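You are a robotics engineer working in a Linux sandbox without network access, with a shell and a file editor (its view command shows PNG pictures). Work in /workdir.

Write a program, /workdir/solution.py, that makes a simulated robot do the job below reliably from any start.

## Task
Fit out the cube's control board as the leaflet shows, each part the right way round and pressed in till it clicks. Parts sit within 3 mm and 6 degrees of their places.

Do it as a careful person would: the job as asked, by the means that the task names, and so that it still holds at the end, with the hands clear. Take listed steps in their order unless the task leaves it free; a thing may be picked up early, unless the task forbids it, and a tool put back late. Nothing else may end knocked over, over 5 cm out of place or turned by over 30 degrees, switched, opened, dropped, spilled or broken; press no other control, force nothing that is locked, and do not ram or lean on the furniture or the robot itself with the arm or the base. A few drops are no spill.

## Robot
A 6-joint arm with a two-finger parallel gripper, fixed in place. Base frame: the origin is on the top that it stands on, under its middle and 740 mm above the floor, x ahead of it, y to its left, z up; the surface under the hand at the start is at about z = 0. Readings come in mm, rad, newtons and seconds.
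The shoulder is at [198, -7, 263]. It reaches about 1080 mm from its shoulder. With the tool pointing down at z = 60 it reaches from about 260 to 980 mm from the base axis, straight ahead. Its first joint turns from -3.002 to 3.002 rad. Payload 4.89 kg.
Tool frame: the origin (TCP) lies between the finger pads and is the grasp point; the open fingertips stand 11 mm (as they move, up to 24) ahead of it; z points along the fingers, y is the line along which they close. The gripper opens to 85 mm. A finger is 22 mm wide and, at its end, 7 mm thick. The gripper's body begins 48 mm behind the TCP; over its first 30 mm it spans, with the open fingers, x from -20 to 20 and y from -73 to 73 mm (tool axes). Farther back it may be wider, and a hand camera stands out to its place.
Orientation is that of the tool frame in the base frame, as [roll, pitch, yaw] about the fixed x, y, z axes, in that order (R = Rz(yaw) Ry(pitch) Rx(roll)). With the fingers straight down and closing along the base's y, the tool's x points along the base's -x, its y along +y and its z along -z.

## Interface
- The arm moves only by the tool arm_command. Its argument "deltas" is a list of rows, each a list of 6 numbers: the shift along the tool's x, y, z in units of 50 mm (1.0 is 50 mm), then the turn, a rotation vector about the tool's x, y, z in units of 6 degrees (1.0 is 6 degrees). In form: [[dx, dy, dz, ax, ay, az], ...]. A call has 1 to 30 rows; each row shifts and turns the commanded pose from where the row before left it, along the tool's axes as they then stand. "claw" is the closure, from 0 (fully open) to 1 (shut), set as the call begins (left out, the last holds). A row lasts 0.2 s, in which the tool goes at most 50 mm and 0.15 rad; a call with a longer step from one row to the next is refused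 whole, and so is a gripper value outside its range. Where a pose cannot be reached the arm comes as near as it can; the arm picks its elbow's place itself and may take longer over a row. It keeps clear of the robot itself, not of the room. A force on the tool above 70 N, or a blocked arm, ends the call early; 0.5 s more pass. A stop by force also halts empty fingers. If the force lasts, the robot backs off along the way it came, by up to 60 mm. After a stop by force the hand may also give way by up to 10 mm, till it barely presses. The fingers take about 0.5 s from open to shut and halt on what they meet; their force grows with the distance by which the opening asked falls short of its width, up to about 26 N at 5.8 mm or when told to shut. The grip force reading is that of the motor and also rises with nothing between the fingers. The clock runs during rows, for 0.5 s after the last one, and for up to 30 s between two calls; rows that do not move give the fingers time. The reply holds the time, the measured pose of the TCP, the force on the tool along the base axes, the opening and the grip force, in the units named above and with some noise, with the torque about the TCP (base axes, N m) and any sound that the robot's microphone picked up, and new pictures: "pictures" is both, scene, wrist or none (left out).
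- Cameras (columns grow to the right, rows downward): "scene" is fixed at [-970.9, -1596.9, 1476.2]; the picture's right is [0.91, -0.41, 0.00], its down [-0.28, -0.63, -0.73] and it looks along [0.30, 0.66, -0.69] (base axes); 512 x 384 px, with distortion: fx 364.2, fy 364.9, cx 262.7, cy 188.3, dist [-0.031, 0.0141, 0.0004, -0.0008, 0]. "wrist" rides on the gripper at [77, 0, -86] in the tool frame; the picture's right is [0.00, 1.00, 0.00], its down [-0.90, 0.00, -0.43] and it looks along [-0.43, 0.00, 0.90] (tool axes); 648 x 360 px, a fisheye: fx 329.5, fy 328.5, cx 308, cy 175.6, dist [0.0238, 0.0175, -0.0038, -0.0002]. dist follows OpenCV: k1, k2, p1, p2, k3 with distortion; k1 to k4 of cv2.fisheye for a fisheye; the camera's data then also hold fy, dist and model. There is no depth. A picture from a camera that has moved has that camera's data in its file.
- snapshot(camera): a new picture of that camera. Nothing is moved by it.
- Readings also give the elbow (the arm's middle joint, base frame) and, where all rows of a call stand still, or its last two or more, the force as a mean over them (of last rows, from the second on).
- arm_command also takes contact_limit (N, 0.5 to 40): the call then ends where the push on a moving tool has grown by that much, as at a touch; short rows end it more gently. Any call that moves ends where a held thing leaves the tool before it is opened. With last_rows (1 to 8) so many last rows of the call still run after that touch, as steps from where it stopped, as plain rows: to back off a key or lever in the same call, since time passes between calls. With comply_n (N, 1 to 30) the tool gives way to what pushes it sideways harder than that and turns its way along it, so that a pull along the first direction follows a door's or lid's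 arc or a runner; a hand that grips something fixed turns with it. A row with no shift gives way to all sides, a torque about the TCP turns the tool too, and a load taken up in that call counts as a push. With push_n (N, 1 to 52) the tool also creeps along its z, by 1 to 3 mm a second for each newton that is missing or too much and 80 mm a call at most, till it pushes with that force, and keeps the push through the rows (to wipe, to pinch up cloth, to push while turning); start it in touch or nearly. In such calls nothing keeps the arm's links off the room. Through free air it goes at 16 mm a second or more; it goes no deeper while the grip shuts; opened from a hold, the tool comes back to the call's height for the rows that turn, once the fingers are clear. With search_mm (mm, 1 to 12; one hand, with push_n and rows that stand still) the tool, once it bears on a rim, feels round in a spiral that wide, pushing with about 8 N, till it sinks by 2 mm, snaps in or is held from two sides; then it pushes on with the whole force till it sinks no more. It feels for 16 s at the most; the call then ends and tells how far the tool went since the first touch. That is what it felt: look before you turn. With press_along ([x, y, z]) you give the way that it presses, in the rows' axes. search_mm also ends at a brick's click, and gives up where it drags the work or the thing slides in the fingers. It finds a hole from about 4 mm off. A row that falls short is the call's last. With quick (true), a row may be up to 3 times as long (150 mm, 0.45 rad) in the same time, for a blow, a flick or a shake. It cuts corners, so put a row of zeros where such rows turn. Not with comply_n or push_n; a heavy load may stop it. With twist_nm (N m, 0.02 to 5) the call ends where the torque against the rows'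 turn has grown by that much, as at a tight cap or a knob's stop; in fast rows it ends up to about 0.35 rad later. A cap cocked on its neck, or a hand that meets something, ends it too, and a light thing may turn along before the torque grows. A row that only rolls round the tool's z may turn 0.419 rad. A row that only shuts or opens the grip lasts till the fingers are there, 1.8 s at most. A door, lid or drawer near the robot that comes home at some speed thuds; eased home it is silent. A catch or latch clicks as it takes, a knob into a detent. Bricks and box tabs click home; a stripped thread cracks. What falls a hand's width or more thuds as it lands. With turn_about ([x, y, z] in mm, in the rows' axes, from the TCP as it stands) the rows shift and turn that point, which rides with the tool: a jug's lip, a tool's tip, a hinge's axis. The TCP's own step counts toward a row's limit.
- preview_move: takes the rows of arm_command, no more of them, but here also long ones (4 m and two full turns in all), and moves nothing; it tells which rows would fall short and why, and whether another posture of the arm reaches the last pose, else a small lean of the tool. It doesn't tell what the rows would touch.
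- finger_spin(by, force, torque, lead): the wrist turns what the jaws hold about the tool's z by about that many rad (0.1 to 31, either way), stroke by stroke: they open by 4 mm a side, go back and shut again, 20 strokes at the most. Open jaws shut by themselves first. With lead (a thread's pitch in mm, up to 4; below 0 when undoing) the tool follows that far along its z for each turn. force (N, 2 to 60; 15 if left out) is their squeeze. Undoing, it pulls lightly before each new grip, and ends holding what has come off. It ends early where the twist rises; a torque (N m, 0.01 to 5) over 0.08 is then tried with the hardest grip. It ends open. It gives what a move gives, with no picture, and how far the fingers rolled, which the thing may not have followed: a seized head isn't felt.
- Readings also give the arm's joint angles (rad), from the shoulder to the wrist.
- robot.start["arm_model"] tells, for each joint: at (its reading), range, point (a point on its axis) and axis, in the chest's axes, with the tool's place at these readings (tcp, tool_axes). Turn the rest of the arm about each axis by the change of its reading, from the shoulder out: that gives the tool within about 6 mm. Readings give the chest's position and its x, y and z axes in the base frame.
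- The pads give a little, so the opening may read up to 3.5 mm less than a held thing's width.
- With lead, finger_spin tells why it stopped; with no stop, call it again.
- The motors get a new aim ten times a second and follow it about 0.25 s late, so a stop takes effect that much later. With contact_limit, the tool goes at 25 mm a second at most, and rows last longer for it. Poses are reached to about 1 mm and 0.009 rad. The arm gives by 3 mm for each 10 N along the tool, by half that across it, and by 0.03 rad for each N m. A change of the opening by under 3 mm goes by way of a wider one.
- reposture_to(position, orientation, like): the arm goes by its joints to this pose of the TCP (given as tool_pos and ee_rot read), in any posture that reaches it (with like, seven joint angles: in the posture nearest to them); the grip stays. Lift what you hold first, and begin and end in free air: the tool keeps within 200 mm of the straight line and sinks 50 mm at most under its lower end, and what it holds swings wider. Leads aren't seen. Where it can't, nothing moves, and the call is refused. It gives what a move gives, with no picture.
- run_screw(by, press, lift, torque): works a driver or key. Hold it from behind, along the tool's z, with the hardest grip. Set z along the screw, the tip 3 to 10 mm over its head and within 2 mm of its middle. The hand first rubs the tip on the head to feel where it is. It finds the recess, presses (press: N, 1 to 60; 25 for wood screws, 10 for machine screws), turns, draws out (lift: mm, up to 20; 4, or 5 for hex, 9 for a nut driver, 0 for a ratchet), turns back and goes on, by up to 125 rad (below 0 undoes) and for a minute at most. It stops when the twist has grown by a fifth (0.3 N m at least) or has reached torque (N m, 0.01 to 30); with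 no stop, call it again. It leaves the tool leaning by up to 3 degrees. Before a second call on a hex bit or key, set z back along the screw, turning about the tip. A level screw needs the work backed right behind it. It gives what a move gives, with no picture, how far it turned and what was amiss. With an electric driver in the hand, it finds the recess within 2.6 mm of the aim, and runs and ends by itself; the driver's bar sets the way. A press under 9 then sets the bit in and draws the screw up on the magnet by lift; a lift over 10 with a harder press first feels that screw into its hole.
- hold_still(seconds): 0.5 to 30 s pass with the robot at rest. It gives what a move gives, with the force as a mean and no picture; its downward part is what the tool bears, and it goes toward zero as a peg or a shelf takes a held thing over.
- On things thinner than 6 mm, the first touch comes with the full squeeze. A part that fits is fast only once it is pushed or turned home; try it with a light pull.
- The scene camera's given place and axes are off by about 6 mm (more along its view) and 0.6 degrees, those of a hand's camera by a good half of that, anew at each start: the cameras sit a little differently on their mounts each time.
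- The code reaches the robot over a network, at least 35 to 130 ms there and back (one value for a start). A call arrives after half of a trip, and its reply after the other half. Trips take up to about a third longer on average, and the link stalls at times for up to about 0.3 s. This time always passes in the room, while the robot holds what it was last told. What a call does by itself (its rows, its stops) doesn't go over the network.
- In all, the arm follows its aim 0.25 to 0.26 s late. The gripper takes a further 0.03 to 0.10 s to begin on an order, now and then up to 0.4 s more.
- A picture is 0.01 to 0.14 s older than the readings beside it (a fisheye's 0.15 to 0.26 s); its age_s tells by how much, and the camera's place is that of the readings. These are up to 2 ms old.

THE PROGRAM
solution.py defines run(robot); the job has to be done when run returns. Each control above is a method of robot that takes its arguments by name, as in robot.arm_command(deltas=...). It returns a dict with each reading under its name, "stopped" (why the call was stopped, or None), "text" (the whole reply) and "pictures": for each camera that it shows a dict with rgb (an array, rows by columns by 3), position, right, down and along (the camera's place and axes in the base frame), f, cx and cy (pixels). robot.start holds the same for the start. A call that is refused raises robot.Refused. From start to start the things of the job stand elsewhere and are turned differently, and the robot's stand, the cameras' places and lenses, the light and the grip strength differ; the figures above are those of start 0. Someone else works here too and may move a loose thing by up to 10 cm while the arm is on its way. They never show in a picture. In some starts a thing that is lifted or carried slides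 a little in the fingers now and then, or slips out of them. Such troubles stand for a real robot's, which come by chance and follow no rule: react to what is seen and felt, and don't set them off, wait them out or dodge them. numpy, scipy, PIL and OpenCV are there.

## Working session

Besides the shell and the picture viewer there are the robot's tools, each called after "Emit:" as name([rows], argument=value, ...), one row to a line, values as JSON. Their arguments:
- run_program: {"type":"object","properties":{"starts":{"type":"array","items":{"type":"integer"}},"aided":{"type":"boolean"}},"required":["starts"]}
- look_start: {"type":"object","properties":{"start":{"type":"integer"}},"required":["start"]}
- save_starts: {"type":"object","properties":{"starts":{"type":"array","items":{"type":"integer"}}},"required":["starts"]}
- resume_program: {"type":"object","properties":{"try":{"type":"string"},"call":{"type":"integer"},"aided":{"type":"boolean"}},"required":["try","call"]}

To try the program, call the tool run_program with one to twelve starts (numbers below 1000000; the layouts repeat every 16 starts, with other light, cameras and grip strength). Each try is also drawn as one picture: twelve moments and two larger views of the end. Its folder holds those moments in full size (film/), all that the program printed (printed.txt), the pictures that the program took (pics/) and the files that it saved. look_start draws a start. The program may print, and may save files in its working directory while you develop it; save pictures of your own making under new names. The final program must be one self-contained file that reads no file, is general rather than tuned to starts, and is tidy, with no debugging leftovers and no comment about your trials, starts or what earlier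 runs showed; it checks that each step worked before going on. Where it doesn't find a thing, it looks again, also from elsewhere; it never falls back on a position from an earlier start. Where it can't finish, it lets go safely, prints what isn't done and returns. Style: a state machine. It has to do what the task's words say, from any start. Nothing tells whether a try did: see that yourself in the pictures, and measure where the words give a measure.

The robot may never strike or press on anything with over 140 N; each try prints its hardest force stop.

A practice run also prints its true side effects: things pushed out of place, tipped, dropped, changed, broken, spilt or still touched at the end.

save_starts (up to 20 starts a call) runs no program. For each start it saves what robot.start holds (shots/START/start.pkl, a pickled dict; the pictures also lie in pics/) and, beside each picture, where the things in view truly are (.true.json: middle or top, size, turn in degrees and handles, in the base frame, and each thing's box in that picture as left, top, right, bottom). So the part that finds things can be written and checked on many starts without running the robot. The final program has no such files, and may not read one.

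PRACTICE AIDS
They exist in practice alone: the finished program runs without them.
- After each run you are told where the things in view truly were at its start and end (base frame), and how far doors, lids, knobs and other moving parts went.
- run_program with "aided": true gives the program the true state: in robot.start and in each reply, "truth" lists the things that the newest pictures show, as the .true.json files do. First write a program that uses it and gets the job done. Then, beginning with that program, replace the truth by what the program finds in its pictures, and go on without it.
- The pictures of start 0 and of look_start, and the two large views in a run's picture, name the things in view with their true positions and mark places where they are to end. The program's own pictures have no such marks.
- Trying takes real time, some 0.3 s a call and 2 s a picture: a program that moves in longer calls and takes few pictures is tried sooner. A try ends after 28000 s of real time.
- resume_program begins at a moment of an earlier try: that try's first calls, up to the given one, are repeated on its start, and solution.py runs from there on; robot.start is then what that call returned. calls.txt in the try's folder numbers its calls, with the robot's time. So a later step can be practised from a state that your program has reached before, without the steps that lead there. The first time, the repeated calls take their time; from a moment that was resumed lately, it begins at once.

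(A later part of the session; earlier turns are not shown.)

```bash
cd /workdir; sed -n 60,260p runs/052_start1007/dev.txt | cut -c1-130 | awk 'NR%1==0' | grep -v '^ *$' | head -150; cat dev/rv.py
```

```text
    35 163.3 2  [106.8, -529.0, 22.1] [-0.05, 0.05, 0.05] w 58.1    
== lift (0, 'processor') call 35 cpu 43
    36 164.7 4  [106.9, -526.1, 74.6] [-0.2, 0.3, -0.4] w 58.1    
== carry (0, 'processor') call 36 cpu 43
    37 167.8 10  [234.1, -502.9, 71.8] [0.15, -0.06, 0.07] w 58.1 PIC   
   slide_in_hand 0.0
   track_board [0.2, -0.1, 0.0, 0.0, 0.0, 0.1]
== insert (0, 'processor') call 37 cpu 45
    38 169.9 5 L6 [237.0, -502.1, 51.1] [0.5, 0.4, 0.1] w 58.1    
    39 173.9 17 L12 [236.4, -502.1, 39.8] [-0.1, 2.9, 7.1] w 58.1   snap 
    40 176.4 10 L16 [236.1, -502.0, 38.8] [1.1, 3.1, 2.4] w 58.1  stopped in row 10  
== release (0, 'processor') call 40 cpu 45
    41 177.9 2  [236.1, -502.0, 38.8] [0.06, 0.11, 0.18] w 64.8    
    42 179.1 3  [234.7, -503.9, 73.0] [1.1, 0.3, -0.4] w 64.8    
PRINT The processor is in.
== choose (0, 'processor') call 42 cpu 45
== make_room (1, 'gyro') call 42 cpu 45
== look (1, 'gyro') call 42 cpu 45
    43 184.6 23  [318.0, 8.7, 68.9] [0.04, 0.24, -0.16] w 85.0 PIC   
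   locate_part ([311.8, 13.4, 6.7], 61.2, 'tilt', 0, 'q', 0.62, 1)
== make_plan (1, 'gyro') call 43 cpu 46
plan direct 1.7 flip -1 lean 10.0 10.0 w 25.7 h 4.5 open 39.7 32.7 way 3 3
== pick (1, 'gyro') call 43 cpu 46
    44 189.6 17  [315.7, 15.5, 82.3] [-0.19, -0.12, 0.39] w 39.6 PIC   
   locate_part ([311.7, 13.2, 6.7], 61.0, 'tilt', 0, 'q', 0.66, 2)
    45 194.1 10 L6 [313.5, 15.5, 33.7] [-0.1, 0.1, 0.2] w 39.6    
    46 195.4 4 L3 [313.0, 15.8, 29.9] [0.8, -0.1, 0.1] w 39.6    
    47 196.6 2  [313.0, 15.8, 30.0] [0.04, 0.08, 0.41] w 26.3    
== lift (1, 'gyro') call 47 cpu 48
    48 198.0 4  [315.8, 14.4, 81.2] [-0.2, -0.3, 0.3] w 26.3    
== carry (1, 'gyro') call 48 cpu 48
    49 204.8 28  [148.5, -312.2, 83.9] [1.3, -0.5, 0.2] w 26.3    
    50 208.2 14  [196.5, -453.2, 79.9] [1.78, -0.08, 0.36] w 0.0 PIC stopped in row 14: the held thing left the tool; the commande
SETBACK carry stopped in row 14: the held thing left the tool; the commanded pose is now the measured one
PRINT carry: stopped in row 14: the held thing left the tool; the commanded pose is now the measured one
== recover (1, 'gyro') call 50 cpu 49
    51 209.2 2  [196.4, -453.2, 79.9] [0.21, 0.02, 0.05] w 0.0    
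== choose (1, 'gyro') call 51 cpu 49
== search (1, 'gyro') call 51 cpu 49
    52 211.0 5  [189.3, -492.2, 137.1] [-0.39, -0.28, 0.32] w 85.5 PIC   
   track_board [-0.3, 0.1, 0.0, 0.0, 0.0, -0.0]
== choose (1, 'gyro') call 52 cpu 50
== make_room (1, 'gyro') call 52 cpu 50
== look (1, 'gyro') call 52 cpu 50
    53 214.1 6  [125.7, -505.0, 71.9] [-0.49, 0.18, -0.33] w 85.5 PIC   
   locate_part ([129.1, -495.1, 6.7], 86.9, 'tilt', 180, 'q', 0.6, 1)
== make_plan (1, 'gyro') call 53 cpu 51
plan NONE
== nudge (1, 'gyro') call 53 cpu 83
   plan_nudge [-61.05808069 -10.76618702   0.        ]
    54 248.1 17  [147.0, -495.8, 87.6] [0.6, 0.2, 0.2] w 0.0    
    55 250.8 11 L6 [144.3, -493.1, 37.0] [-0.2, -0.3, 0.3] w 0.0    
    56 254.2 28 L5 [122.7, -498.1, 36.8] [0.1, 0.7, 1.4] w 0.0  stopped in row 14  
    57 255.4 3  [145.2, -494.3, 35.5] [-0.4, -0.1, 0.4] w 0.0    
    58 256.8 4  [147.1, -495.1, 86.8] [0.0, -0.3, 0.0] w 0.0    
== look (1, 'gyro') call 58 cpu 86
    59 259.4 9  [92.2, -503.6, 73.1] [-0.1, 0.21, 0.08] w 84.7 PIC   
   locate_part ([123.0, -495.0, 6.7], 83.5, 'tilt', 180, 'q', 0.67, 1)
== make_plan (1, 'gyro') call 59 cpu 87
plan NONE
== nudge (1, 'gyro') call 59 cpu 119
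   plan_nudge [-61.05808069  10.76618702   0.        ]
    60 291.7 9  [145.3, -495.3, 83.2] [0.6, -0.4, 1.4] w 0.1    
    61 294.5 11 L6 [143.9, -496.8, 29.5] [-0.1, 0.1, -0.6] w 0.1    
    62 300.7 28 L5 [91.2, -481.9, 30.0] [-0.9, -1.1, 0.4] w 0.1    
    63 302.3 5 L5 [82.9, -485.8, 30.9] [-0.2, -0.2, 0.3] w 0.1    
    64 304.4 8  [143.8, -494.7, 32.3] [0.1, -0.1, 0.2] w 0.1    
    65 305.8 4  [146.0, -494.6, 81.6] [-0.1, -0.6, 0.3] w 0.1    
== look (1, 'gyro') call 65 cpu 122
    66 307.8 6  [64.0, -511.5, 71.7] [-0.16, -0.45, -0.08] w 84.8 PIC   
   locate_part ([97.5, -500.4, 10.7], 122.6, 'tilt', 67, 'q', 0.08, 1)
== look (1, 'gyro') call 66 cpu 123
    67 313.4 18  [104.6, -507.5, 76.5] [-0.04, -0.03, 0.04] w 84.8 PIC   
   locate_part ([110.2, -496.7, 6.7], 95.2, 'tilt', 180, 'q', 0.6, 2)
== make_plan (1, 'gyro') call 67 cpu 125
plan NONE
== nudge (1, 'gyro') call 67 cpu 160
   plan_nudge [-58.26094249 -21.20524889   0.        ]
    68 347.1 15  [129.8, -493.3, 85.1] [0.6, 0.0, 0.4] w 0.0    
    69 349.9 11 L6 [128.0, -495.0, 30.3] [-0.4, 0.2, -0.6] w 0.0    
    70 356.2 28 L5 [76.7, -510.8, 34.9] [-0.8, -0.1, -0.7] w 0.0    
    71 357.5 4 L5 [75.8, -511.8, 33.5] [-0.5, 0.1, 0.1] w 0.0  stopped in row 3:  
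    72 359.6 8  [129.0, -494.7, 33.8] [-0.3, 0.0, 0.4] w 0.0    
    73 361.0 4  [129.7, -494.0, 83.1] [-0.8, -0.1, -0.5] w 0.0    
== look (1, 'gyro') call 73 cpu 162
    74 362.8 5  [44.9, -528.6, 72.5] [-0.43, -0.01, -0.05] w 85.3 PIC   
   locate_part ([66.7, -504.3, 6.6], 30.0, 'tilt', 180, 'q', 0.62, 1)
== make_plan (1, 'gyro') call 74 cpu 163
plan NONE
== nudge (1, 'gyro') call 74 cpu 196
   plan_nudge [58.26094249 21.20524889  0.        ]
    75 394.1 4  [41.9, -513.6, 79.3] [0.6, 0.5, -0.2] w 0.0    
    76 396.9 11 L6 [40.8, -515.8, 25.9] [0.1, -0.5, -0.1] w 0.0    
    77 403.1 28 L5 [90.8, -496.6, 27.4] [-0.6, -0.5, 0.7] w 0.0    
    78 404.6 5 L5 [99.9, -494.9, 27.0] [-1.8, 0.3, 3.8] w 0.0    
    79 406.8 8  [40.4, -515.5, 25.3] [0.0, 0.4, -0.1] w 0.0    
    80 408.2 4  [41.0, -514.5, 79.4] [-0.1, 0.0, -0.2] w 0.0    
== look (1, 'gyro') call 80 cpu 199
    81 409.9 5  [114.2, -492.9, 74.5] [0.46, 0.19, -0.11] w 85.1 PIC   
   locate_part ([121.0, -484.1, 6.7], 23.7, 'tilt', 180, 'q', 0.66, 1)
== make_plan (1, 'gyro') call 81 cpu 200
plan NONE
== nudge (1, 'gyro') call 81 cpu 232
   plan_nudge [-53.69357503 -31.           0.        ]
    82 441.4 5  [140.4, -472.0, 82.5] [0.4, -0.9, 0.5] w 0.0    
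    83 444.2 11 L6 [140.6, -471.2, 31.9] [-0.4, -0.1, 0.1] w 0.0    
    84 450.4 28 L5 [91.4, -499.6, 31.7] [-0.2, -0.3, -0.4] w 0.0    
    85 451.6 3 L5 [86.9, -502.9, 31.6] [0.2, 0.5, 0.0] w 0.0    
    86 453.7 8  [141.3, -472.0, 34.2] [-0.4, -0.1, -0.2] w 0.0    
    87 455.1 4  [140.3, -470.3, 82.6] [0.0, -0.1, -0.1] w 0.0    
== look (1, 'gyro') call 87 cpu 234
    88 457.2 6  [56.3, -518.8, 73.5] [-0.52, 0.16, 0.07] w 85.0 PIC   
   locate_part ([69.4, -515.4, 6.7], 30.3, 'tilt', 180, 'q', 0.64, 1)
== make_plan (1, 'gyro') call 88 cpu 235
plan NONE
== nudge (1, 'gyro') call 88 cpu 261
   plan_nudge [62.  0.  0.]
    89 487.9 7  [51.3, -519.1, 85.0] [0.2, -0.7, -0.6] w 0.1    
    90 490.7 11 L6 [49.7, -519.6, 32.5] [0.1, 0.1, -1.0] w 0.1    
    91 496.8 28 L5 [106.7, -519.5, 32.8] [0.3, -0.1, 0.2] w 0.1    
    92 498.2 4 L5 [113.6, -519.0, 36.2] [-0.6, 0.1, 0.3] w 0.1    
    93 500.3 8  [50.7, -518.9, 34.6] [-0.6, -0.9, 0.3] w 0.1    
    94 501.7 4  [50.9, -519.5, 84.3] [-0.2, -0.6, -0.8] w 0.1    
== look (1, 'gyro') call 94 cpu 263
    95 504.0 8  [107.5, -503.4, 73.5] [0.18, 0.08, 0.0] w 85.1 PIC   
   locate_part ([98.6, -497.8, 6.7], 55.2, 'tilt', 180, 'q', 0.65, 1)
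== make_plan (1, 'gyro') call 95 cpu 264
plan NONE
== nudge (1, 'gyro') call 95 cpu 290
   plan_nudge [-58.26094249 -21.20524889   0.        ]
    96 534.4 3  [128.2, -491.5, 77.3] [-0.2, -0.2, 0.8] w 0.0    
    97 537.2 11 L6 [130.0, -490.2, 25.8] [0.0, 0.3, 1.3] w 0.0    
    98 543.0 28 L5 [88.0, -507.7, 27.0] [0.2, -0.4, 0.3] w 0.0  stopped in row 26  
    99 544.8 6  [128.2, -489.5, 26.6] [0.2, 0.1, -0.1] w 0.0    
    100 546.1 4  [129.3, -490.8, 77.3] [0.0, -0.1, 0.6] w 0.0    
== look (1, 'gyro') call 100 cpu 292
    101 547.9 5  [52.2, -511.6, 69.7] [-0.22, 0.16, -0.08] w 85.1 PIC   
   locate_part ([62.6, -509.0, 6.6], 13.4, 'tilt', 180, 'q', 0.67, 1)
== make_plan (1, 'gyro') call 101 cpu 293
plan NONE
== nudge (1, 'gyro') call 101 cpu 322
   plan_nudge [-61.05808069 -10.76618702   0.        ]
    102 584.0 28  [305.5, -518.8, 402.3] [-0.1, 0.1, -0.2] w 0.3    
    103 590.2 28  [245.5, -389.6, 290.6] [0.5, -0.7, 0.0] w 0.3    
    104 594.4 18  [92.0, -512.2, 82.7] [-0.2, -0.3, -0.7] w 0.3    
    105 597.2 11 L6 [91.1, -507.5, 29.4] [0.5, 0.7, -0.8] w 0.3    
    106 603.4 28 L5 [35.7, -519.3, 31.0] [0.0, 0.1, -0.2] w 0.3    
    107 604.6 3 L5 [29.6, -519.5, 30.9] [0.2, 0.8, 1.8] w 0.3    
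    108 606.8 8  [91.6, -507.9, 30.0] [-0.3, -0.4, 0.8] w 0.3    
    109 608.1 4  [91.3, -514.2, 80.6] [-0.3, -0.3, -0.2] w 0.3    
from dv import *
class Run:
    def __init__(s,name):
        s.dir=(glob.glob(f'/workdir/runs/{name}') or glob.glob(f'/workdir/runs/{name}*'))[0]; s.L=pickle.load(open(s.dir+'/log.pkl','rb')); s.S=pickle.load(open(s.dir+'/states.pkl','rb')); s.lens=s.S[-1]['lens']; s.balance=np.ones(3,F32)
        sc=Scene(); sc.table=s.S[-1]['table']; c=square(sc.table[:3,3],720,20,8).reshape(-1,3); s.cells=c[sc.on_table(c,20)&(STAND.gaps(c)>40)]
        i=next(i for i,o in enumerate(s.L) if i and 'wrist' in o['pictures']); s.balance[:]=colour_balance(s.pic(i),s.cells)
    def pic(s,i):
        o=s.L[i]; d=o['pictures']['wrist']; return Picture(dict(d,rgb=cv2.imdecode(d['png'],1)),s.lens,s.balance,toolof(o),np.delete(o['joint angles'],2),o['grip_width'])
    def state(s,call,name=None): return [t for t in s.S if t['call']<=call and name in(None,t['name'])][-1]
    def scene(s,t):
        if isinstance(t,int): t=s.state(t)
        sc=Scene(); sc.table,sc.board,sc.holder,sc.leaflet=[t[k] for k in('table','board','holder','leaflet')]
        sc.loose=[Part(KINDS[k],*r) for k,*r in t['loose']]; sc.filled={PLACES[i] for i in t['filled']}
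        part=sc.loose[t['pi']] if t['pi'] is not None else t['part'] and Part(KINDS[t['part'][0]],t['part'][1])
        return sc,part,None if t['place'] is None else PLACES[t['place']]
    def pics(s,*names):
        """(state, next state, call) for each picture taken in such states"""
        return [(a,b,i) for a,b in zip(s.S,s.S[1:]) if a['name'] in names for i in range(a['call']+1,b['call']+1) if 'wrist' in s.L[i]['pictures']]
    def truth(s,i,kind,near):
        T=[t for t in s.L[i].get('truth',[]) if NAMES.get(t['name']) is kind and length(np.array(t['centre'])-near)<25]
        return T and (T[0]['centre'],T[0]['yaw'],T[0]['tilt'])
def crop(p,shape,pose,size=160,text='',r=8,edges=True):
    q=Patch(p,apply(pose,shape.middle),shape.radius+r,(shape.radius+r)/size*2)
    return overlay(shape,pose if edges else shifted(0,0,-9999),q,size,text)
```

```bash
cd /workdir; cat src/70_grasps.py
```

```text
# ------------------------------------------------------------------------------ choosing grasps

Grasp = namedtuple('Grasp', 'cost tool width height')  # tool: in the part's frame; height: of the pads over its rest
Plan = namedtuple('Plan', 'cost grasp pick drop')
NO_PLAN = Plan(np.inf, None, None, None)
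PICK_PLAYS, DROP_PLAYS = (14, 8, 5), (7, 4)
PAD_HALF_WIDTH, FRICTION = 11., .3
THIN = 7.5  # a part that lies no higher than this is handled with the fingertips right down at its rest


@functools.lru_cache(maxsize=None)
def grasps_for(kind, up):
    """The grasps of a part that has this direction of its own upward: a list for each direction of the hand."""
    up, low, high = unit(np.array(up)), kind.shape.low[0], kind.shape.high[0]
    centre, groups = (low + high) / 2, []
    rest = (kind.shape.corners @ up).min()
    top = (kind.shape.corners[0] @ up).max() - rest
    heights, offsets = np.meshgrid(np.arange(2.5, top - 2, 2) if top > THIN else [0.], np.arange(-24, 24.1), indexing='ij')
    for axis, side, lean in itertools.product((0, 1), (1, -1), range(-60, 61, 5)):
        closing = side * np.eye(3)[axis]
        if abs(closing @ up) > (.1 if kind.body.round and abs(up[2]) < .5 else .75):
            continue
        half = (high - low) / 2 * (UP if kind.body.round else 1 - abs(closing))
        face = surface_points(Solid(None, False, -half, half), 1.)
        normal = unit(up - closing * (closing @ up))
        across = np.cross(normal, closing)
        axes = np.c_[across, closing, -normal] @ turned('y', lean)[:3, :3]
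        width = round(high[axis] - low[axis], 1)
        dip = PAD_HALF_WIDTH * abs(axes[:, 0] @ up) + (width / 2 + 11) * abs(closing @ up)
        tips = ((rest + heights + dip - centre @ up) / (normal @ up))[..., None] * normal + offsets[..., None] * across
        on_pad = (face - tips[..., None, :]) @ axes
        inside = np.minimum(PAD_HALF_WIDTH - abs(on_pad[..., 0]), -on_pad[..., 2])
        bite, shares = inside.max(-1), (inside > 0) / np.maximum((inside > 0).sum(-1, keepdims=True), 1)
        middle = shares @ face
        spread = shares @ np.square(face).sum(1) - np.square(middle).sum(-1)
        costs = 9 / np.maximum(bite, .1) ** 2 + 6 / (spread + .1) + (length((middle + centre)[..., :2]) / (2 + length(half[:2]) / 4)) ** 2
        costs += np.where(bite > (3.4 if kind.stiff else 2.4), .5 / (1 + heights) + (offsets / 30) ** 2, np.inf)
        group = []
        for i, best in enumerate(costs.argmin(1)):
            for j in best + np.array((0, -2, 2, -4, 4) if top <= THIN else (0, -3, 3, -7, 7)):
                if 0 <= j < costs.shape[1] and costs[i, j] < 6:
                    tool = shifted(*centre + tips[i, j] - fingertip(width) * axes[:, 2])
                    tool[:3, :3] = axes
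                    group.append(Grasp(costs[i, j], tool, width, heights[i, j]))
        if group:
            groups.append(sorted(group, key=lambda grasp: grasp.cost))
    return groups


def grasps_at(kind, pose):
    return grasps_for(kind, tuple(pose[2, :3].round(2)))


class Site:
    """The poses that a part may have at one spot, each with its cost, and how the hand gets at them."""

    def __init__(self, room, kind, poses, plays, extras=0., straight=4.):
        self.room, self.kind, self.poses, self.plays, self.straight = room, kind, np.array(poses), plays, straight
        self.extras = extras + np.zeros(len(poses))
        self.estimates, self.accesses = {}, {}

    def estimate(self, groups, flip):
        """Roughly the least cost for each pose and each direction of the hand."""
        if (id(groups), flip) not in self.estimates:
            tools = self.poses[:, None] @ np.array([group[0].tool for group in groups])
            width = min(group[0].width for group in groups)
            self.estimates[id(groups), flip] = self.room.pose_costs(tools, flip, width, 8) + self.extras[:, None]
        return self.estimates[id(groups), flip]

    def access(self, grasp, flip, estimates=None):
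        if (id(grasp), flip) not in self.accesses:
            best, load = NO_ACCESS, apply(inverse(grasp.tool), self.kind.points)
            if estimates is None:
                estimates = self.room.pose_costs(self.poses @ grasp.tool, flip, grasp.width) + self.extras
            for index in np.argsort(estimates):
                if estimates[index] + .2 < best.cost:
                    pose = self.poses[index]
                    level = apply(pose, self.kind.shape.corners)[..., 2].min()
                    access = self.room.access(pose @ grasp.tool, flip, grasp.width, self.plays, level, load, self.straight)
                    best = min(best, access._replace(cost=access.cost + self.extras[index]), key=lambda option: option.cost)
            self.accesses[id(grasp), flip] = best
        return self.accesses[id(grasp), flip]


def lying_site(room, kind, pose):
    turns = kind.turns if kind.body.round and abs(pose[2, 2]) > .99 else kind.turns[:1]
    return Site(room, kind, [pose @ turn for turn in turns[:3]], PICK_PLAYS)


def socket_site(room, place):
    """The part pushed home in its socket or, where the fingers have no room for that, most of the way."""
    kind, seated = place.kind, room.scene.seated_pose(place)
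    shorts, extras = ((3,), (0,)) if kind.stiff else ((0, 3), (0, 1.5))
    poses = [shifted(z=short) @ seated @ turn for short in shorts for turn in kind.turns]
    return Site(room, kind, poses, DROP_PLAYS, np.repeat(extras, len(kind.turns)), kind.travel + 2)


def best_transfer(source, target, limit=np.inf):
    """The cheapest plan to take a part from one site to another in one grasp."""
    groups, best, options = grasps_at(source.kind, source.poses[0]), NO_PLAN, []
    for flip in FLIPS if groups else ():
        here, there = source.estimate(groups, flip), target.estimate(groups, flip)
        options += [(here[:, i].min() + there[:, i].min() + grasp.cost, grasp, flip, here[:, i], there[:, i])
                    for i in np.flatnonzero(here.min(0) + there.min(0) < limit) for grasp in groups[i]]
    for estimate, grasp, flip, here, there in sorted(options, key=lambda option: option[0]):
        if estimate + .4 > min(best.cost, limit):
            break
        known, its = (source, here) if len(source.accesses) > len(target.accesses) else (target, there)
        if estimate - its.min() + known.access(grasp, flip, its).cost < min(best.cost, limit):
            pick, drop = source.access(grasp, flip, here), target.access(grasp, flip, there)
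            best = min(best, Plan(grasp.cost + pick.cost + drop.cost, grasp, pick, drop), key=lambda plan: plan.cost)
    return best


def free_spots(room, near, count):
    """Points of the bare table where a part can be set down and taken up again with ease."""
    points = square(room.scene.table[:3, 3], 720, 20, 8).reshape(-1, 3)
    costs = (55 / np.maximum(room.elbow_room(points), 1)) ** 2 + length(points - near) / 600
    costs += ((length(points[:, :2] - SHOULDER[:2]) - 540) / 200) ** 2
    spots = []
    for _ in range(count):
        spots.append(points[costs.argmin()] * (1, 1, 0))
        costs[length(points - spots[-1]) < 110] = np.inf
    return spots


def lifting_cost(site):
    return best_transfer(site, site).cost


def askew_site(room, kind, pose):
    """A small part on the table as if it lay turned a little, the way that suits the hand best: the closing fingers turn it so."""
    middle = apply(pose, kind.shape.middle)
    angles = (10, -10, 20, -20) if kind.on_table(pose) and not kind.stiff else ()
    return min([Site(room, kind, [flat_pose(*middle[:2], angle) @ shifted(*-middle[:2]) @ pose], PICK_PLAYS[:1], abs(angle) / 4)
                for angle in angles] + [lying_site(room, kind, pose)], key=lifting_cost)


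def laid_out(spots, rests):
    return [flat_pose(*spot[:2], yaw) @ rest for spot in spots for rest in rests for yaw in range(0, 360, 30)]


def plan_transfer(room, part, place):
    """A plan for the part, and whether it ends in the socket or only where a better grasp can be had."""
    def is_same(rest):
        return any((rest @ turn)[2, :3] @ part.pose[2, :3] > .98 for turn in kind.turns)

    def is_better(rest):
        return rest[2, 2] > part.pose[2, 2] + .3

    if part.wedged:
        return plan_levering(room, part), False
    kind = part.kind
    source, socket = lying_site(room, kind, part.pose), socket_site(room, place)
    direct = best_transfer(source, socket)
    if direct is NO_PLAN and lifting_cost(source) == np.inf:
        source = askew_site(room, kind, part.pose)
    if direct.cost < 4.5 or lifting_cost(source) == np.inf:
        return direct, True
    rests = [rest for rest in kind.rests if not (kind.top_heavy and abs(rest[2, 2]) > .9)]
    rests += [kind.resting(turned('x', 10) @ rest) for rest in rests if .2 < rest[2, 2] < .35]  # from there it settles
    spots, best, least = free_spots(room, (part.middle + socket.poses[0, :3, 3]) / 2, 3), None, direct.cost - 2
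    righted = Site(room, kind, laid_out(spots[:1], [rest for rest in rests if is_better(rest)]), PICK_PLAYS)
    for rest in sorted(rests, key=lambda rest: -rest[2, 2] - .25 * is_same(rest)):
        for pose in laid_out(spots, [rest]):
            stage = lying_site(room, kind, pose)
            onward = min(best_transfer(stage, socket, least - 1).cost, 60 - 10 * rest[2, 2] if is_better(rest) else np.inf)
            if min(onward, least) > 80 and len(righted.poses):
                onward = 80 + best_transfer(stage, righted, least - 81).cost
            plan = best_transfer(source, stage, least - onward) if onward < least else NO_PLAN
            if plan.cost + onward < least:
                best, least = plan, plan.cost + onward
        if least < (16 if is_better(rest) else np.inf):
            break
    return (best, False) if best else (direct, True)


def plan_set_down(room, kind, grasp):
    """The access to a free spot where the held part can be laid down as nearly as possible the way it is held."""
    held = tool_pose(room.joints) @ inverse(grasp.tool)
    rests = [rest @ turn for rest in kind.rests for turn in kind.turns[:2]]
    poses = laid_out(free_spots(room, held[:3, 3], 3), rests)
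    extras = np.array([3. * (kind.top_heavy and abs(pose[2, 2]) > .9) + 1 - pose[2, 2] for pose in poses])
    site = Site(room, kind, poses + [shifted(z=4) @ pose for pose in poses], DROP_PLAYS, np.r_[extras, extras + 3])
    return site.access(grasp, np.sign(room.joints[4]))


def pointing_at(room, point, fine=False):
    """Poses of the shut hand whose lowest spot is at a point, as (cost, tool, flip), the cheapest first."""
    tools = hand_directions(range(10, 61, 4), 20, range(0, 360, 6)) if fine else hand_directions((15, 30, 45, 60), 30)
    corners = apply_each(tools, np.array([(x, y, fingertip(0)) for x in (-PAD_HALF_WIDTH, PAD_HALF_WIDTH) for y in (-7.5, 7.5)]))
    lowest = corners[..., 2:] < corners[..., 2:].min(1, keepdims=True) + .01
    tools[:, :3, 3] = point - (corners * lowest).sum(1) / lowest.sum(1)
    options = []
    for flip in FLIPS:
        travel = np.nan_to_num(abs(joints_for(tools, flip) - room.joints).sum(1)) / 8
        options += zip(room.pose_costs(tools, flip, 0) + travel, tools, [flip] * len(tools))
    return sorted((option for option in options if option[0] < np.inf), key=lambda option: option[0])


def plan_press(room, place):
    """The access for the shut fingertips to the crown of a part in its socket."""
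    kind, seated, best = place.kind, room.scene.seated_pose(place), NO_ACCESS
    crown = apply(seated, kind.crown)
    taller = [solid for solid in kind.shape.solids if solid.high[2] > kind.crown[2] + .5]
    for cost, tool, flip in pointing_at(room, crown):
        if cost < best.cost and not (taller and Shape(*taller).gaps(apply(inverse(seated) @ tool, hand_balls(0)[0])).min() < 1.5):
            access = room.access(tool, flip, 0, (.1,), crown[2])
            best = min(best, access._replace(cost=max(access.cost, cost)), key=lambda option: option.cost)
    return best


def plan_levering(room, part):
    """A plan that tips a part over its foot, along the holder's pockets and as far as there is room; best toward the holder's middle."""
    foot, holder = apply(part.pose, 3 * UP), room.scene.holder
    inward, angles = -np.sign(apply(inverse(holder), foot)[0]) * holder[:3, 1], np.radians(np.arange(-85, 86, 10))
    poses = np.array([twisted(foot + 4 * abs(angle) * UP, angle * inward) @ shifted(*-foot) @ part.pose for angle in angles])
    tipped = Site(room, part.kind, poses, DROP_PLAYS, 25 * abs(poses[:, 2, 2] - .1) + 4 * (angles < 0))
    return best_transfer(lying_site(room, part.kind, part.pose), tipped)


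def pushed(part, tool, push):
    """The pose in which a push of the shut fingertips leaves a part. On the open table it turns, and may slip off them."""
    points, tips = apply(part.pose, part.kind.points) - part.middle, apply(tool, SHUT_TIPS) - part.middle
    if not part.kind.on_table(part.pose):
        return shifted(*.9 * push[:2]) @ part.pose
    hulls = ConvexHull(points[:, :2]), ConvexHull(tips[tips[:, 2] < max(points[:, 2].max(), tips[:, 2].min() + 4), :2])
    (corners, sides), (tip_corners, tip_sides) = ((hull.points[hull.vertices], hull.equations) for hull in hulls)
    way, reach, shift, angle = unit(push[:2]), .6 * part.kind.shape.radius, np.zeros(2), 0.
    for travel in np.arange(0, length(push[:2]), .7):
        turn, offset = turned('z', angle)[:2, :2], travel * way - shift
        own, others = corners @ turn.T, tip_corners + offset
        gaps = (own - offset) @ tip_sides[:, :2].T + tip_sides[:, 2], others @ turn @ sides[:, :2].T + sides[:, 2]
        i, j = (table.min(0).argmax() for table in gaps)
        gap, normal, (x, y) = max((gaps[0][:, i].min(), tip_sides[i, :2], own[gaps[0][:, i].argmin()]),
                                  (gaps[1][:, j].min(), -turn @ sides[j, :2], others[gaps[1][:, j].argmin()]), key=lambda touch: touch[0])
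        if gap < 0:
            lever, along = np.array([-y, x]) / reach, np.array([-normal[1], normal[0]])
            yielding = np.eye(2) + np.outer(lever, lever)
            sticking = np.linalg.solve(yielding, way)
            force = normal + along * np.clip(sticking @ along / max(sticking @ normal, 1e-3), -FRICTION, FRICTION)
            force *= min(-gap / max(normal @ yielding @ force, .1), 1)
            shift, angle = shift + force, angle + np.degrees(lever @ force / reach)
    return flat_pose(*part.middle[:2] + shift, angle) @ shifted(*-part.middle[:2]) @ part.pose


def possible_nudges(room, part, random):
    """Random accesses for the shut fingertips beside a part, each with a direction and how far it can push that way."""
    def free_travel(points, radii, way, least, most):
        return next((far for far in range(0, most, 2) if room.things_gap(points + (far + 2) * way, radii) < least), most)

    points, (hand, radii) = apply(part.pose, part.kind.points), hand_balls(0)
    level, top = points[:, 2].min(), points[:, 2].max()
    core, no_room = part.middle + (points - part.middle) * (.6, .6, 1) + 2 * UP, np.zeros(len(points))  # its corners swerve
    least = min(room.things_gap(core, no_room), 1) - 1
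    ways = [(way, free_travel(core, no_room, way, least, 60)) for way in (turned('z', side)[:3, 0] for side in range(0, 360, 10))]
    hands = pointing_at(room, part.middle)
    if len(hands) < 40:  # the arm hardly gets there: only the ways that give it room are tried, with more directions of the hand
        ways = [(way, far) for way, far in ways if len(pointing_at(room, part.middle + min(far, 40) * way)) > len(hands)] or ways
        hands = pointing_at(room, part.middle, fine=True)
    ways = [(way, far) for way, far in ways for _ in range(far // 4)]  # long ways more often
    for _ in range(10000 if ways and hands else 0):
        (way, far), (_, tool, flip) = ways[random.integers(len(ways))], hands[int(len(hands) * random.random() ** 2)]
        aside, height = random.normal(0, part.kind.shape.radius / 3), random.uniform(level + 1.5, max(top - 2, level + 1.5))
        tool = shifted(*aside * np.cross(way, UP) + (height - part.middle[2]) * UP) @ tool
        balls = apply(tool, hand)
        back, low = 0, balls[balls[:, 2] < top + 3]
        while (gap := min(part.gap(low).min(), part.gap(low + 5 * UP).min())) < 1.5:
            back, low = back + 2 - gap, low - (2 - gap) * way
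        if back <= 4 or room.pose_costs(shifted(*-back * way) @ tool[None], flip, 0)[0] == np.inf:
            continue
        if (far := free_travel(balls - (back + 2) * way, radii, way, 1, far + 4) - 4) > 3:
            access = room.access(shifted(*-back * way) @ tool, flip, 0, (.1,), level)
            if access is NO_ACCESS or part.gap(low + np.linspace(access.way[1], 0, 16)[:, None]).min() < 1:
                continue
            if room.access(shifted(*(far + 2) * way) @ access.tool, flip, 0, (.1,), level) is not NO_ACCESS:
                yield access._replace(cost=access.cost + (aside / 4) ** 2 + (height - level) / 4), way, far


def plan_nudge(room, part, random):
    """The access for the shut fingertips beside a part, and the shift that pushes it to where it has more room."""
    nudges, options, tried = possible_nudges(room, part, random), [], []
    for most_tried in (8, 16, 24):
        for access, way, most in itertools.islice(nudges, 40):
            for far in {min(most, far) for far in (16, 36, 60)}:
                push, tools = (far + 2) * way, [shifted(*error * np.cross(way, UP)) @ access.tool for error in (-1.5, 0, 1.5)]
                middles = np.array([apply(pushed(part, tool, push), part.kind.shape.middle) for tool in tools])
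                cramped = abs(length((middles - SHOULDER)[:, :2]) - 500) / 2 - 2 * np.minimum(room.elbow_room(middles + 5 * UP), 40)
                options.append((np.mean(cramped - (middles - part.middle) @ way) + access.cost + random.normal(0, 3), access, push))
        options.sort(key=lambda option: option[0])
        for cost, access, push in options:
            if len(tried) < most_tried and all(length(push - other) > 5 for _, _, other in tried):
                onward = lifting_cost(askew_site(room, part.kind, pushed(part, access.tool, push)))
                if onward < 8:
                    return access, push
                tried.append((cost + onward, access, push))
    options = sorted((option for option in tried if option[0] < np.inf), key=lambda option: option[0]) + options
    return options[0][1:] if options else (NO_ACCESS, None)


def plan_board_slide(room, place, far):
    """The access for the shut fingertips at the board's edge, and the shift that gives the hand room at a cramped socket."""
    def socket_cost(shift):
        scene = copy.copy(room.scene)
        scene.board, scene.loose = shifted(*shift) @ board, []
        socket = socket_site(Room(scene, room.joints), place)
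        return best_transfer(socket, socket).cost

    board, (card, base) = room.scene.board, BOARD.solids[:2]
    others = [(STAND, np.eye(4))] + [(shape, pose) for shape, pose, _ in room.scene.things() if shape in (HOLDER, LEAFLET)]
    for axis, side in itertools.product((0, 1), (1, -1)) if far > 5 and socket_cost(0 * UP) > 14 else ():
        way = side * board[:3, axis]
        rim = apply(board, surface_points(base, 10)) + far * way
        if min(shape.gaps(apply(inverse(pose), rim)).min() for shape, pose in others) < 5 or socket_cost(far * way) > 14:
            continue
        for _, tool, flip in pointing_at(room, board[:3, 3] - (card.high[axis] + 20) * way + 8 * UP):
            access = room.access(tool, flip, 0, (.1,), 0) if abs(tool[:3, 2] @ way) < .15 else NO_ACCESS
            push = (far + Shape(card).gaps(apply(inverse(board) @ tool, hand_balls(0)[0])).min()) * way
            if access.cost + room.pose_costs(shifted(*push) @ tool[None], flip, 0)[0] < np.inf:
                return access, push
    return NO_ACCESS, None
```

```bash
cd /workdir; cat dev/dv.py | head -30; cat build.sh; cat src/20_things.py; nproc
```

```text
import os,sys,pickle,glob,time,json
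os.system('cat /workdir/src/*.py > /workdir/dev/sol.py')
sys.dont_write_bytecode=True
from sol import *
import sol
from mont import mont
np.set_printoptions(precision=2,suppress=True,linewidth=170)
def load(run): return pickle.load(open((glob.glob(f'/workdir/runs/{run}') or glob.glob(f'/workdir/runs/{run}*'))[0]+'/log.pkl','rb'))
def gam(im,g=.7): return (255*(np.clip(im,0,255)/255.)**g).astype(np.uint8)[...,::-1].copy()
def toolof(o):
    T=shifted(*o['tool_pos']); T[:3,:3]=Rotation.from_euler('xyz',o['ee_rot']).as_matrix(); return T
def pic(o,lens): return Picture(o['pictures']['wrist'],lens,np.ones(3,F32),toolof(o),np.delete(o['joint angles'],2),o['grip_width'])
def overlay(shape,pose,p,size=240,text=''):
    lab,_=p.render(shape,pose); im=gam(p.image*(.6+.4*p.valid[...,None]))
    im=cv2.resize(im,(size,size),interpolation=cv2.INTER_CUBIC)
    q=object.__new__(Patch); q.__dict__.update(p.__dict__); q.size=size; q.focal=p.focal*size/p.size; q.slopes=((np.arange(size)-(size-1)/2)/q.focal).astype(F32); lab,_=q.render(shape,pose)
    e=(lab!=np.roll(lab,1,0))|(lab!=np.roll(lab,1,1)); im[e]=im[e]//2+np.array((127,0,127),np.uint8)
    cv2.putText(im,text,(2,12),0,.42,(0,0,0)); return im
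def show(ims,cols,sc=1.): mont(ims,cols,'/workdir/pics/a.png',sc)
def fitdims(fn,P,patches,its=7,h=.2,prior=.02,name=''):
    """fn(**P)->(shape,[pose per patch])"""
    keys=list(P); x=np.array([P[k] for k in keys],float); x0=x.copy()
    for it in range(its):
        H=np.zeros((len(x),len(x))); g=np.zeros(len(x))
        for i,p in enumerate(patches):
            def ren(x):
                m,T=fn(**dict(zip(keys,x))); return m,p.render(m,T[i] if isinstance(T,list) else T)[0]
            m,lab=ren(x); N=3*len(m.solids)+1; fg=lab>=0; sig=p.softness
            w=(blur(fg.astype(F32),sig)<.03)*p.valid+F32(1e-5); bg=blur(p.image*w[...,None],1.3/p.step)/blur(w,1.3/p.step)[...,None]
            n=np.maximum(np.bincount(lab.ravel()+1,p.valid.ravel(),N),1)[:,None]
#!/bin/sh
# build.sh [dev-file]: dev/sol.py is the plain program; solution.py gets the dev hooks appended if given
cd /workdir; cat src/*.py > dev/sol.py; cat src/*.py $1 > solution.py; python -m py_compile solution.py


# -------------------------------------------------------------------------------- the job's things
# Every part's frame has its origin under its plug and, once the part is seated, the board's axes:
# x to the right and y upward in the leaflet's view from above.

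TABLE_SIZE = np.array([1200., 800.])
BOARD_TOP, HOLDER_TOP = 16.6, 10.


def shell(paint, width, depth, x=0., y=0., keyed=False, height=8.):
    """The socket for a plug of this width and depth; a keyed one has a gap in its wall at +y."""
    wall, inner = 1.6, width + .8
    far_wall = [(inner / 2 - 2, side * (inner / 4 + 1)) for side in (-1, 1)] if keyed else [(inner, 0)]
    return ([box(paint, wall, depth + 4, 0, height, x + side * (inner + wall) / 2, y) for side in (-1, 1)]
            + [box(paint, size, wall, 0, height, x + at, y + depth / 2 + 1.2) for size, at in far_wall]
            + [box(paint, inner, wall, 0, height, x, y - depth / 2 - 1.2), box('black', inner, depth + .8, 0, .1, x, y)])


class Kind:
    """A sort of part. body is the solid that the fingers hold, crown the point that is pressed."""

    def __init__(self, name, body, others, socket, places, crown, seat=0., symmetry=1, top_heavy=False, stiff=False):
        self.name, self.body, self.places, self.seat = name, body, places, seat
        self.top_heavy, self.stiff = top_heavy, stiff
        self.turns = [turned('z', 360 * i / symmetry) for i in range(symmetry)]
        self.shape, self.socket, self.crown = Shape(body, *others), Shape(*socket), np.array(crown, float)
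        self.points = np.vstack([surface_points(solid, 6) for solid in self.shape.solids])
        self.travel = self.socket.high[:, 2].max() - seat

    def on_table(self, pose):
        return apply(pose, self.points)[:, 2].min() < 1

    def resting(self, tilt):
        """The pose in which the part, tilted like this, rests on z = 0 with its middle over the origin."""
        x, y, _ = apply(tilt, self.shape.middle)
        return shifted(-x, -y, -apply(tilt, self.shape.corners)[..., 2].min()) @ tilt

    def rests(self):
        """The ways in which the part can lie: the faces of its hull that have its middle over them."""
        points = self.shape.corners.reshape(-1, 3)
        weight = (self.shape.middle + self.shape.corners[0].mean(0)) / 2
        rests = []
        for *normal, offset in sorted(ConvexHull(points).equations.tolist(), key=lambda plane: -np.dot(plane, (*weight, 1))):
            tilt = turned('x', np.degrees(np.arccos(-normal[2]))) @ turned('z', np.degrees(np.arctan2(-normal[0], 1e-9 - normal[1])))
            face = cv2.convexHull(apply(tilt, points[points @ normal + offset > -.15])[:, :2].astype(F32))
            known = any((rest @ turn)[2, :3] @ normal < -.985 for rest in rests for turn in self.turns)
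            if not known and cv2.pointPolygonTest(face, apply(tilt, weight)[:2].tolist(), True) > 1:
                rests.append(self.resting(tilt))
        return rests


def module(name, paint, size, half_pitch, lengths, fittings, places, crown, crosswise=False):
    """A small circuit board on a long and a short header."""
    headers = [(5, n, side * half_pitch, 0) for n, side in zip(lengths, (-1, 1))]
    if crosswise:
        headers = [(depth, width, 0, -x) for width, depth, x, _ in headers]
    feet = [box('black', width - .4, depth - .4, 0, 9.5, x, y) for width, depth, x, y in headers]
    sockets = [solid for header in headers for solid in shell('black', *header)]
    return Kind(name, box(paint, *size, 9.5, 11.05), feet + fittings, sockets, places, crown, stiff=True)


def capacitor(diameter, top, y):
    return [rod('black', diameter, 11, top - .1, 0, y), rod('steel', diameter, top - .1, top, 0, y)]


def terminal_block(name, paint, poles, places):
    others = [box(paint, 5 * poles - .3, 6.7, 0, 9.4), box(paint, 3, 1.8, 1, 9.4, 0, 4.25)]
    for x in 5 * (np.arange(poles) - (poles - 1) / 2):
        others += [rod('steel', 3.6, 23.9, 23.91, x, -2), box('black', 3.2, .01, 11.8, 16.8, x, -7.9)]
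    return Kind(name, box(paint, 5 * poles + 1.9, 13.8, 9.4, 23.9, 0, -1), others,
                shell('white', 5 * poles, 7, keyed=True), places, (0, 0, 24))


def row(y):
    return [(x, y) for x in (-122, -76, -30)]


KINDS = (  # in the order of the leaflet's steps
    module('processor', 'charcoal', (31.6, 58), 11, (48, 36),
           [box('steel', 16, 22, 11, 14.3, 0, 11.8), box('steel', 9, 8, 11, 14.2, 0, -25), box('black', 8, 8, 11, 12.3, 0, -9)],
           [(72, -14)], (0, 0, 14.3)),
    module('gyro', 'purple', (25.8, 25.7), 8, (18, 10),
           [box('black', 8.2, 8.2, 11, 13.3, 0, -1.9), box('white', 5.6, 2, 11, 11.1, 0, 7.3), box('white', 2.6, 2.6, 11, 11.1, 0, 9.6)],
           [(22, -54)], (0, 0, 13.5)),
    module('regulator', 'green', (27.8, 45.7), 9, (36, 24),
           [box('charcoal', 12.2, 12.2, 11, 18.2), *capacitor(7.6, 22.2, 15), *capacitor(7.6, 22.2, -15)],
           [(22, 12)], (0, 0, 18.2)),
    module('display', 'white', (37.8, 37.9), 13.5, (28, 16),
           [box('charcoal', 35, 23.6, 11, 15, 0, 4.2), box('orange', 12, 9, 11, 11.3, 0, -12)],
           [(119, -48)], (0, 0, 15), crosswise=True),
    module('radio', 'blue', (25.8, 39.8), 8, (26, 16), [box('steel', 11, 17.9, 11, 14.4, 0, -4)], [(121, 46)], (0, 0, 14.4)),
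    module('driver', 'red', (27.8, 35.8), 9, (28, 18),
           [box('fins', 12.9, 18.4, 11, 13.2, 0, -5.2), *capacitor(6.2, 20, 11.4)]
           + [box('fins', 1.15, 18.4, 13.2, 25, 2.93 * i, -5.2) for i in range(-2, 3)], row(-8), (0, 0, 25)),
    Kind('fuse', box('yellow', 18.4, 3.9, 8.3, 18.5), [box('yellow', 18.8, 5.3, 18.5, 21), box('steel', 14.5, 1.5, 0, 8.3)],
         shell('white', 14.8, 1.5), row(36), (0, 0, 21), symmetry=2, top_heavy=True),
    terminal_block('green block', 'lime', 3, row(68)),
    Kind('relay', box('teal', 19.7, 15.5, 9.4, 26), [box('black', 13.8, 10.2, 0, 9.4), box('black', 3, 1.8, 1, 9.4, 0, 6)],
         shell('white', 14.3, 10.5, keyed=True), [(72, 62)], (0, 0, 26)),
    terminal_block('orange block', 'orange', 2, [(22, 68)]),
    Kind('knob', rod('grey', 18.2, .01, 15.8), [rod('black', 6.5, 0, .01)],
         [box('steel', 13.8, 13.8, 0, 6.8), rod('steel', 8.5, 6.8, 9.4), rod('steel', 5, 9.4, 21)],
         row(-58), (0, 0, 16), seat=10.4, symmetry=12),
)
PROCESSOR, GYRO, REGULATOR, DISPLAY, RADIO, DRIVER, FUSE, GREEN_BLOCK, RELAY, ORANGE_BLOCK, KNOB = KINDS


def moved(solid, x, y, z):
    return solid._replace(low=np.add(solid.low, (x, y, z)), high=np.add(solid.high, (x, y, z)))


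BOARD = Shape(box('green', 290, 170, 15, BOARD_TOP), box('grey', 304, 184, 0, 5),
              *[moved(solid, *place, BOARD_TOP) for kind in KINDS for place in kind.places for solid in kind.socket.solids])
POCKETS = ([(FUSE, x, -45) for x in (-42, 0, 42)] + [(GREEN_BLOCK, x, 0) for x in (-42, 0, 42)]
           + [(ORANGE_BLOCK, -42, 45), (RELAY, 42, 45)])
HOLDER = Shape(box('tray', 128, 136, 0, HOLDER_TOP),
               *[moved(solid, x, y, 9)._replace(paint='tray') for kind, x, y in POCKETS for solid in kind.socket.solids[:-1]])
LEAFLET = Shape(box('white', 420, 160, 0, 325, 0, 80))  # the panel and the space under it, from its front edge
LEAFLET_LEAN = turned('x', -35)
2
```

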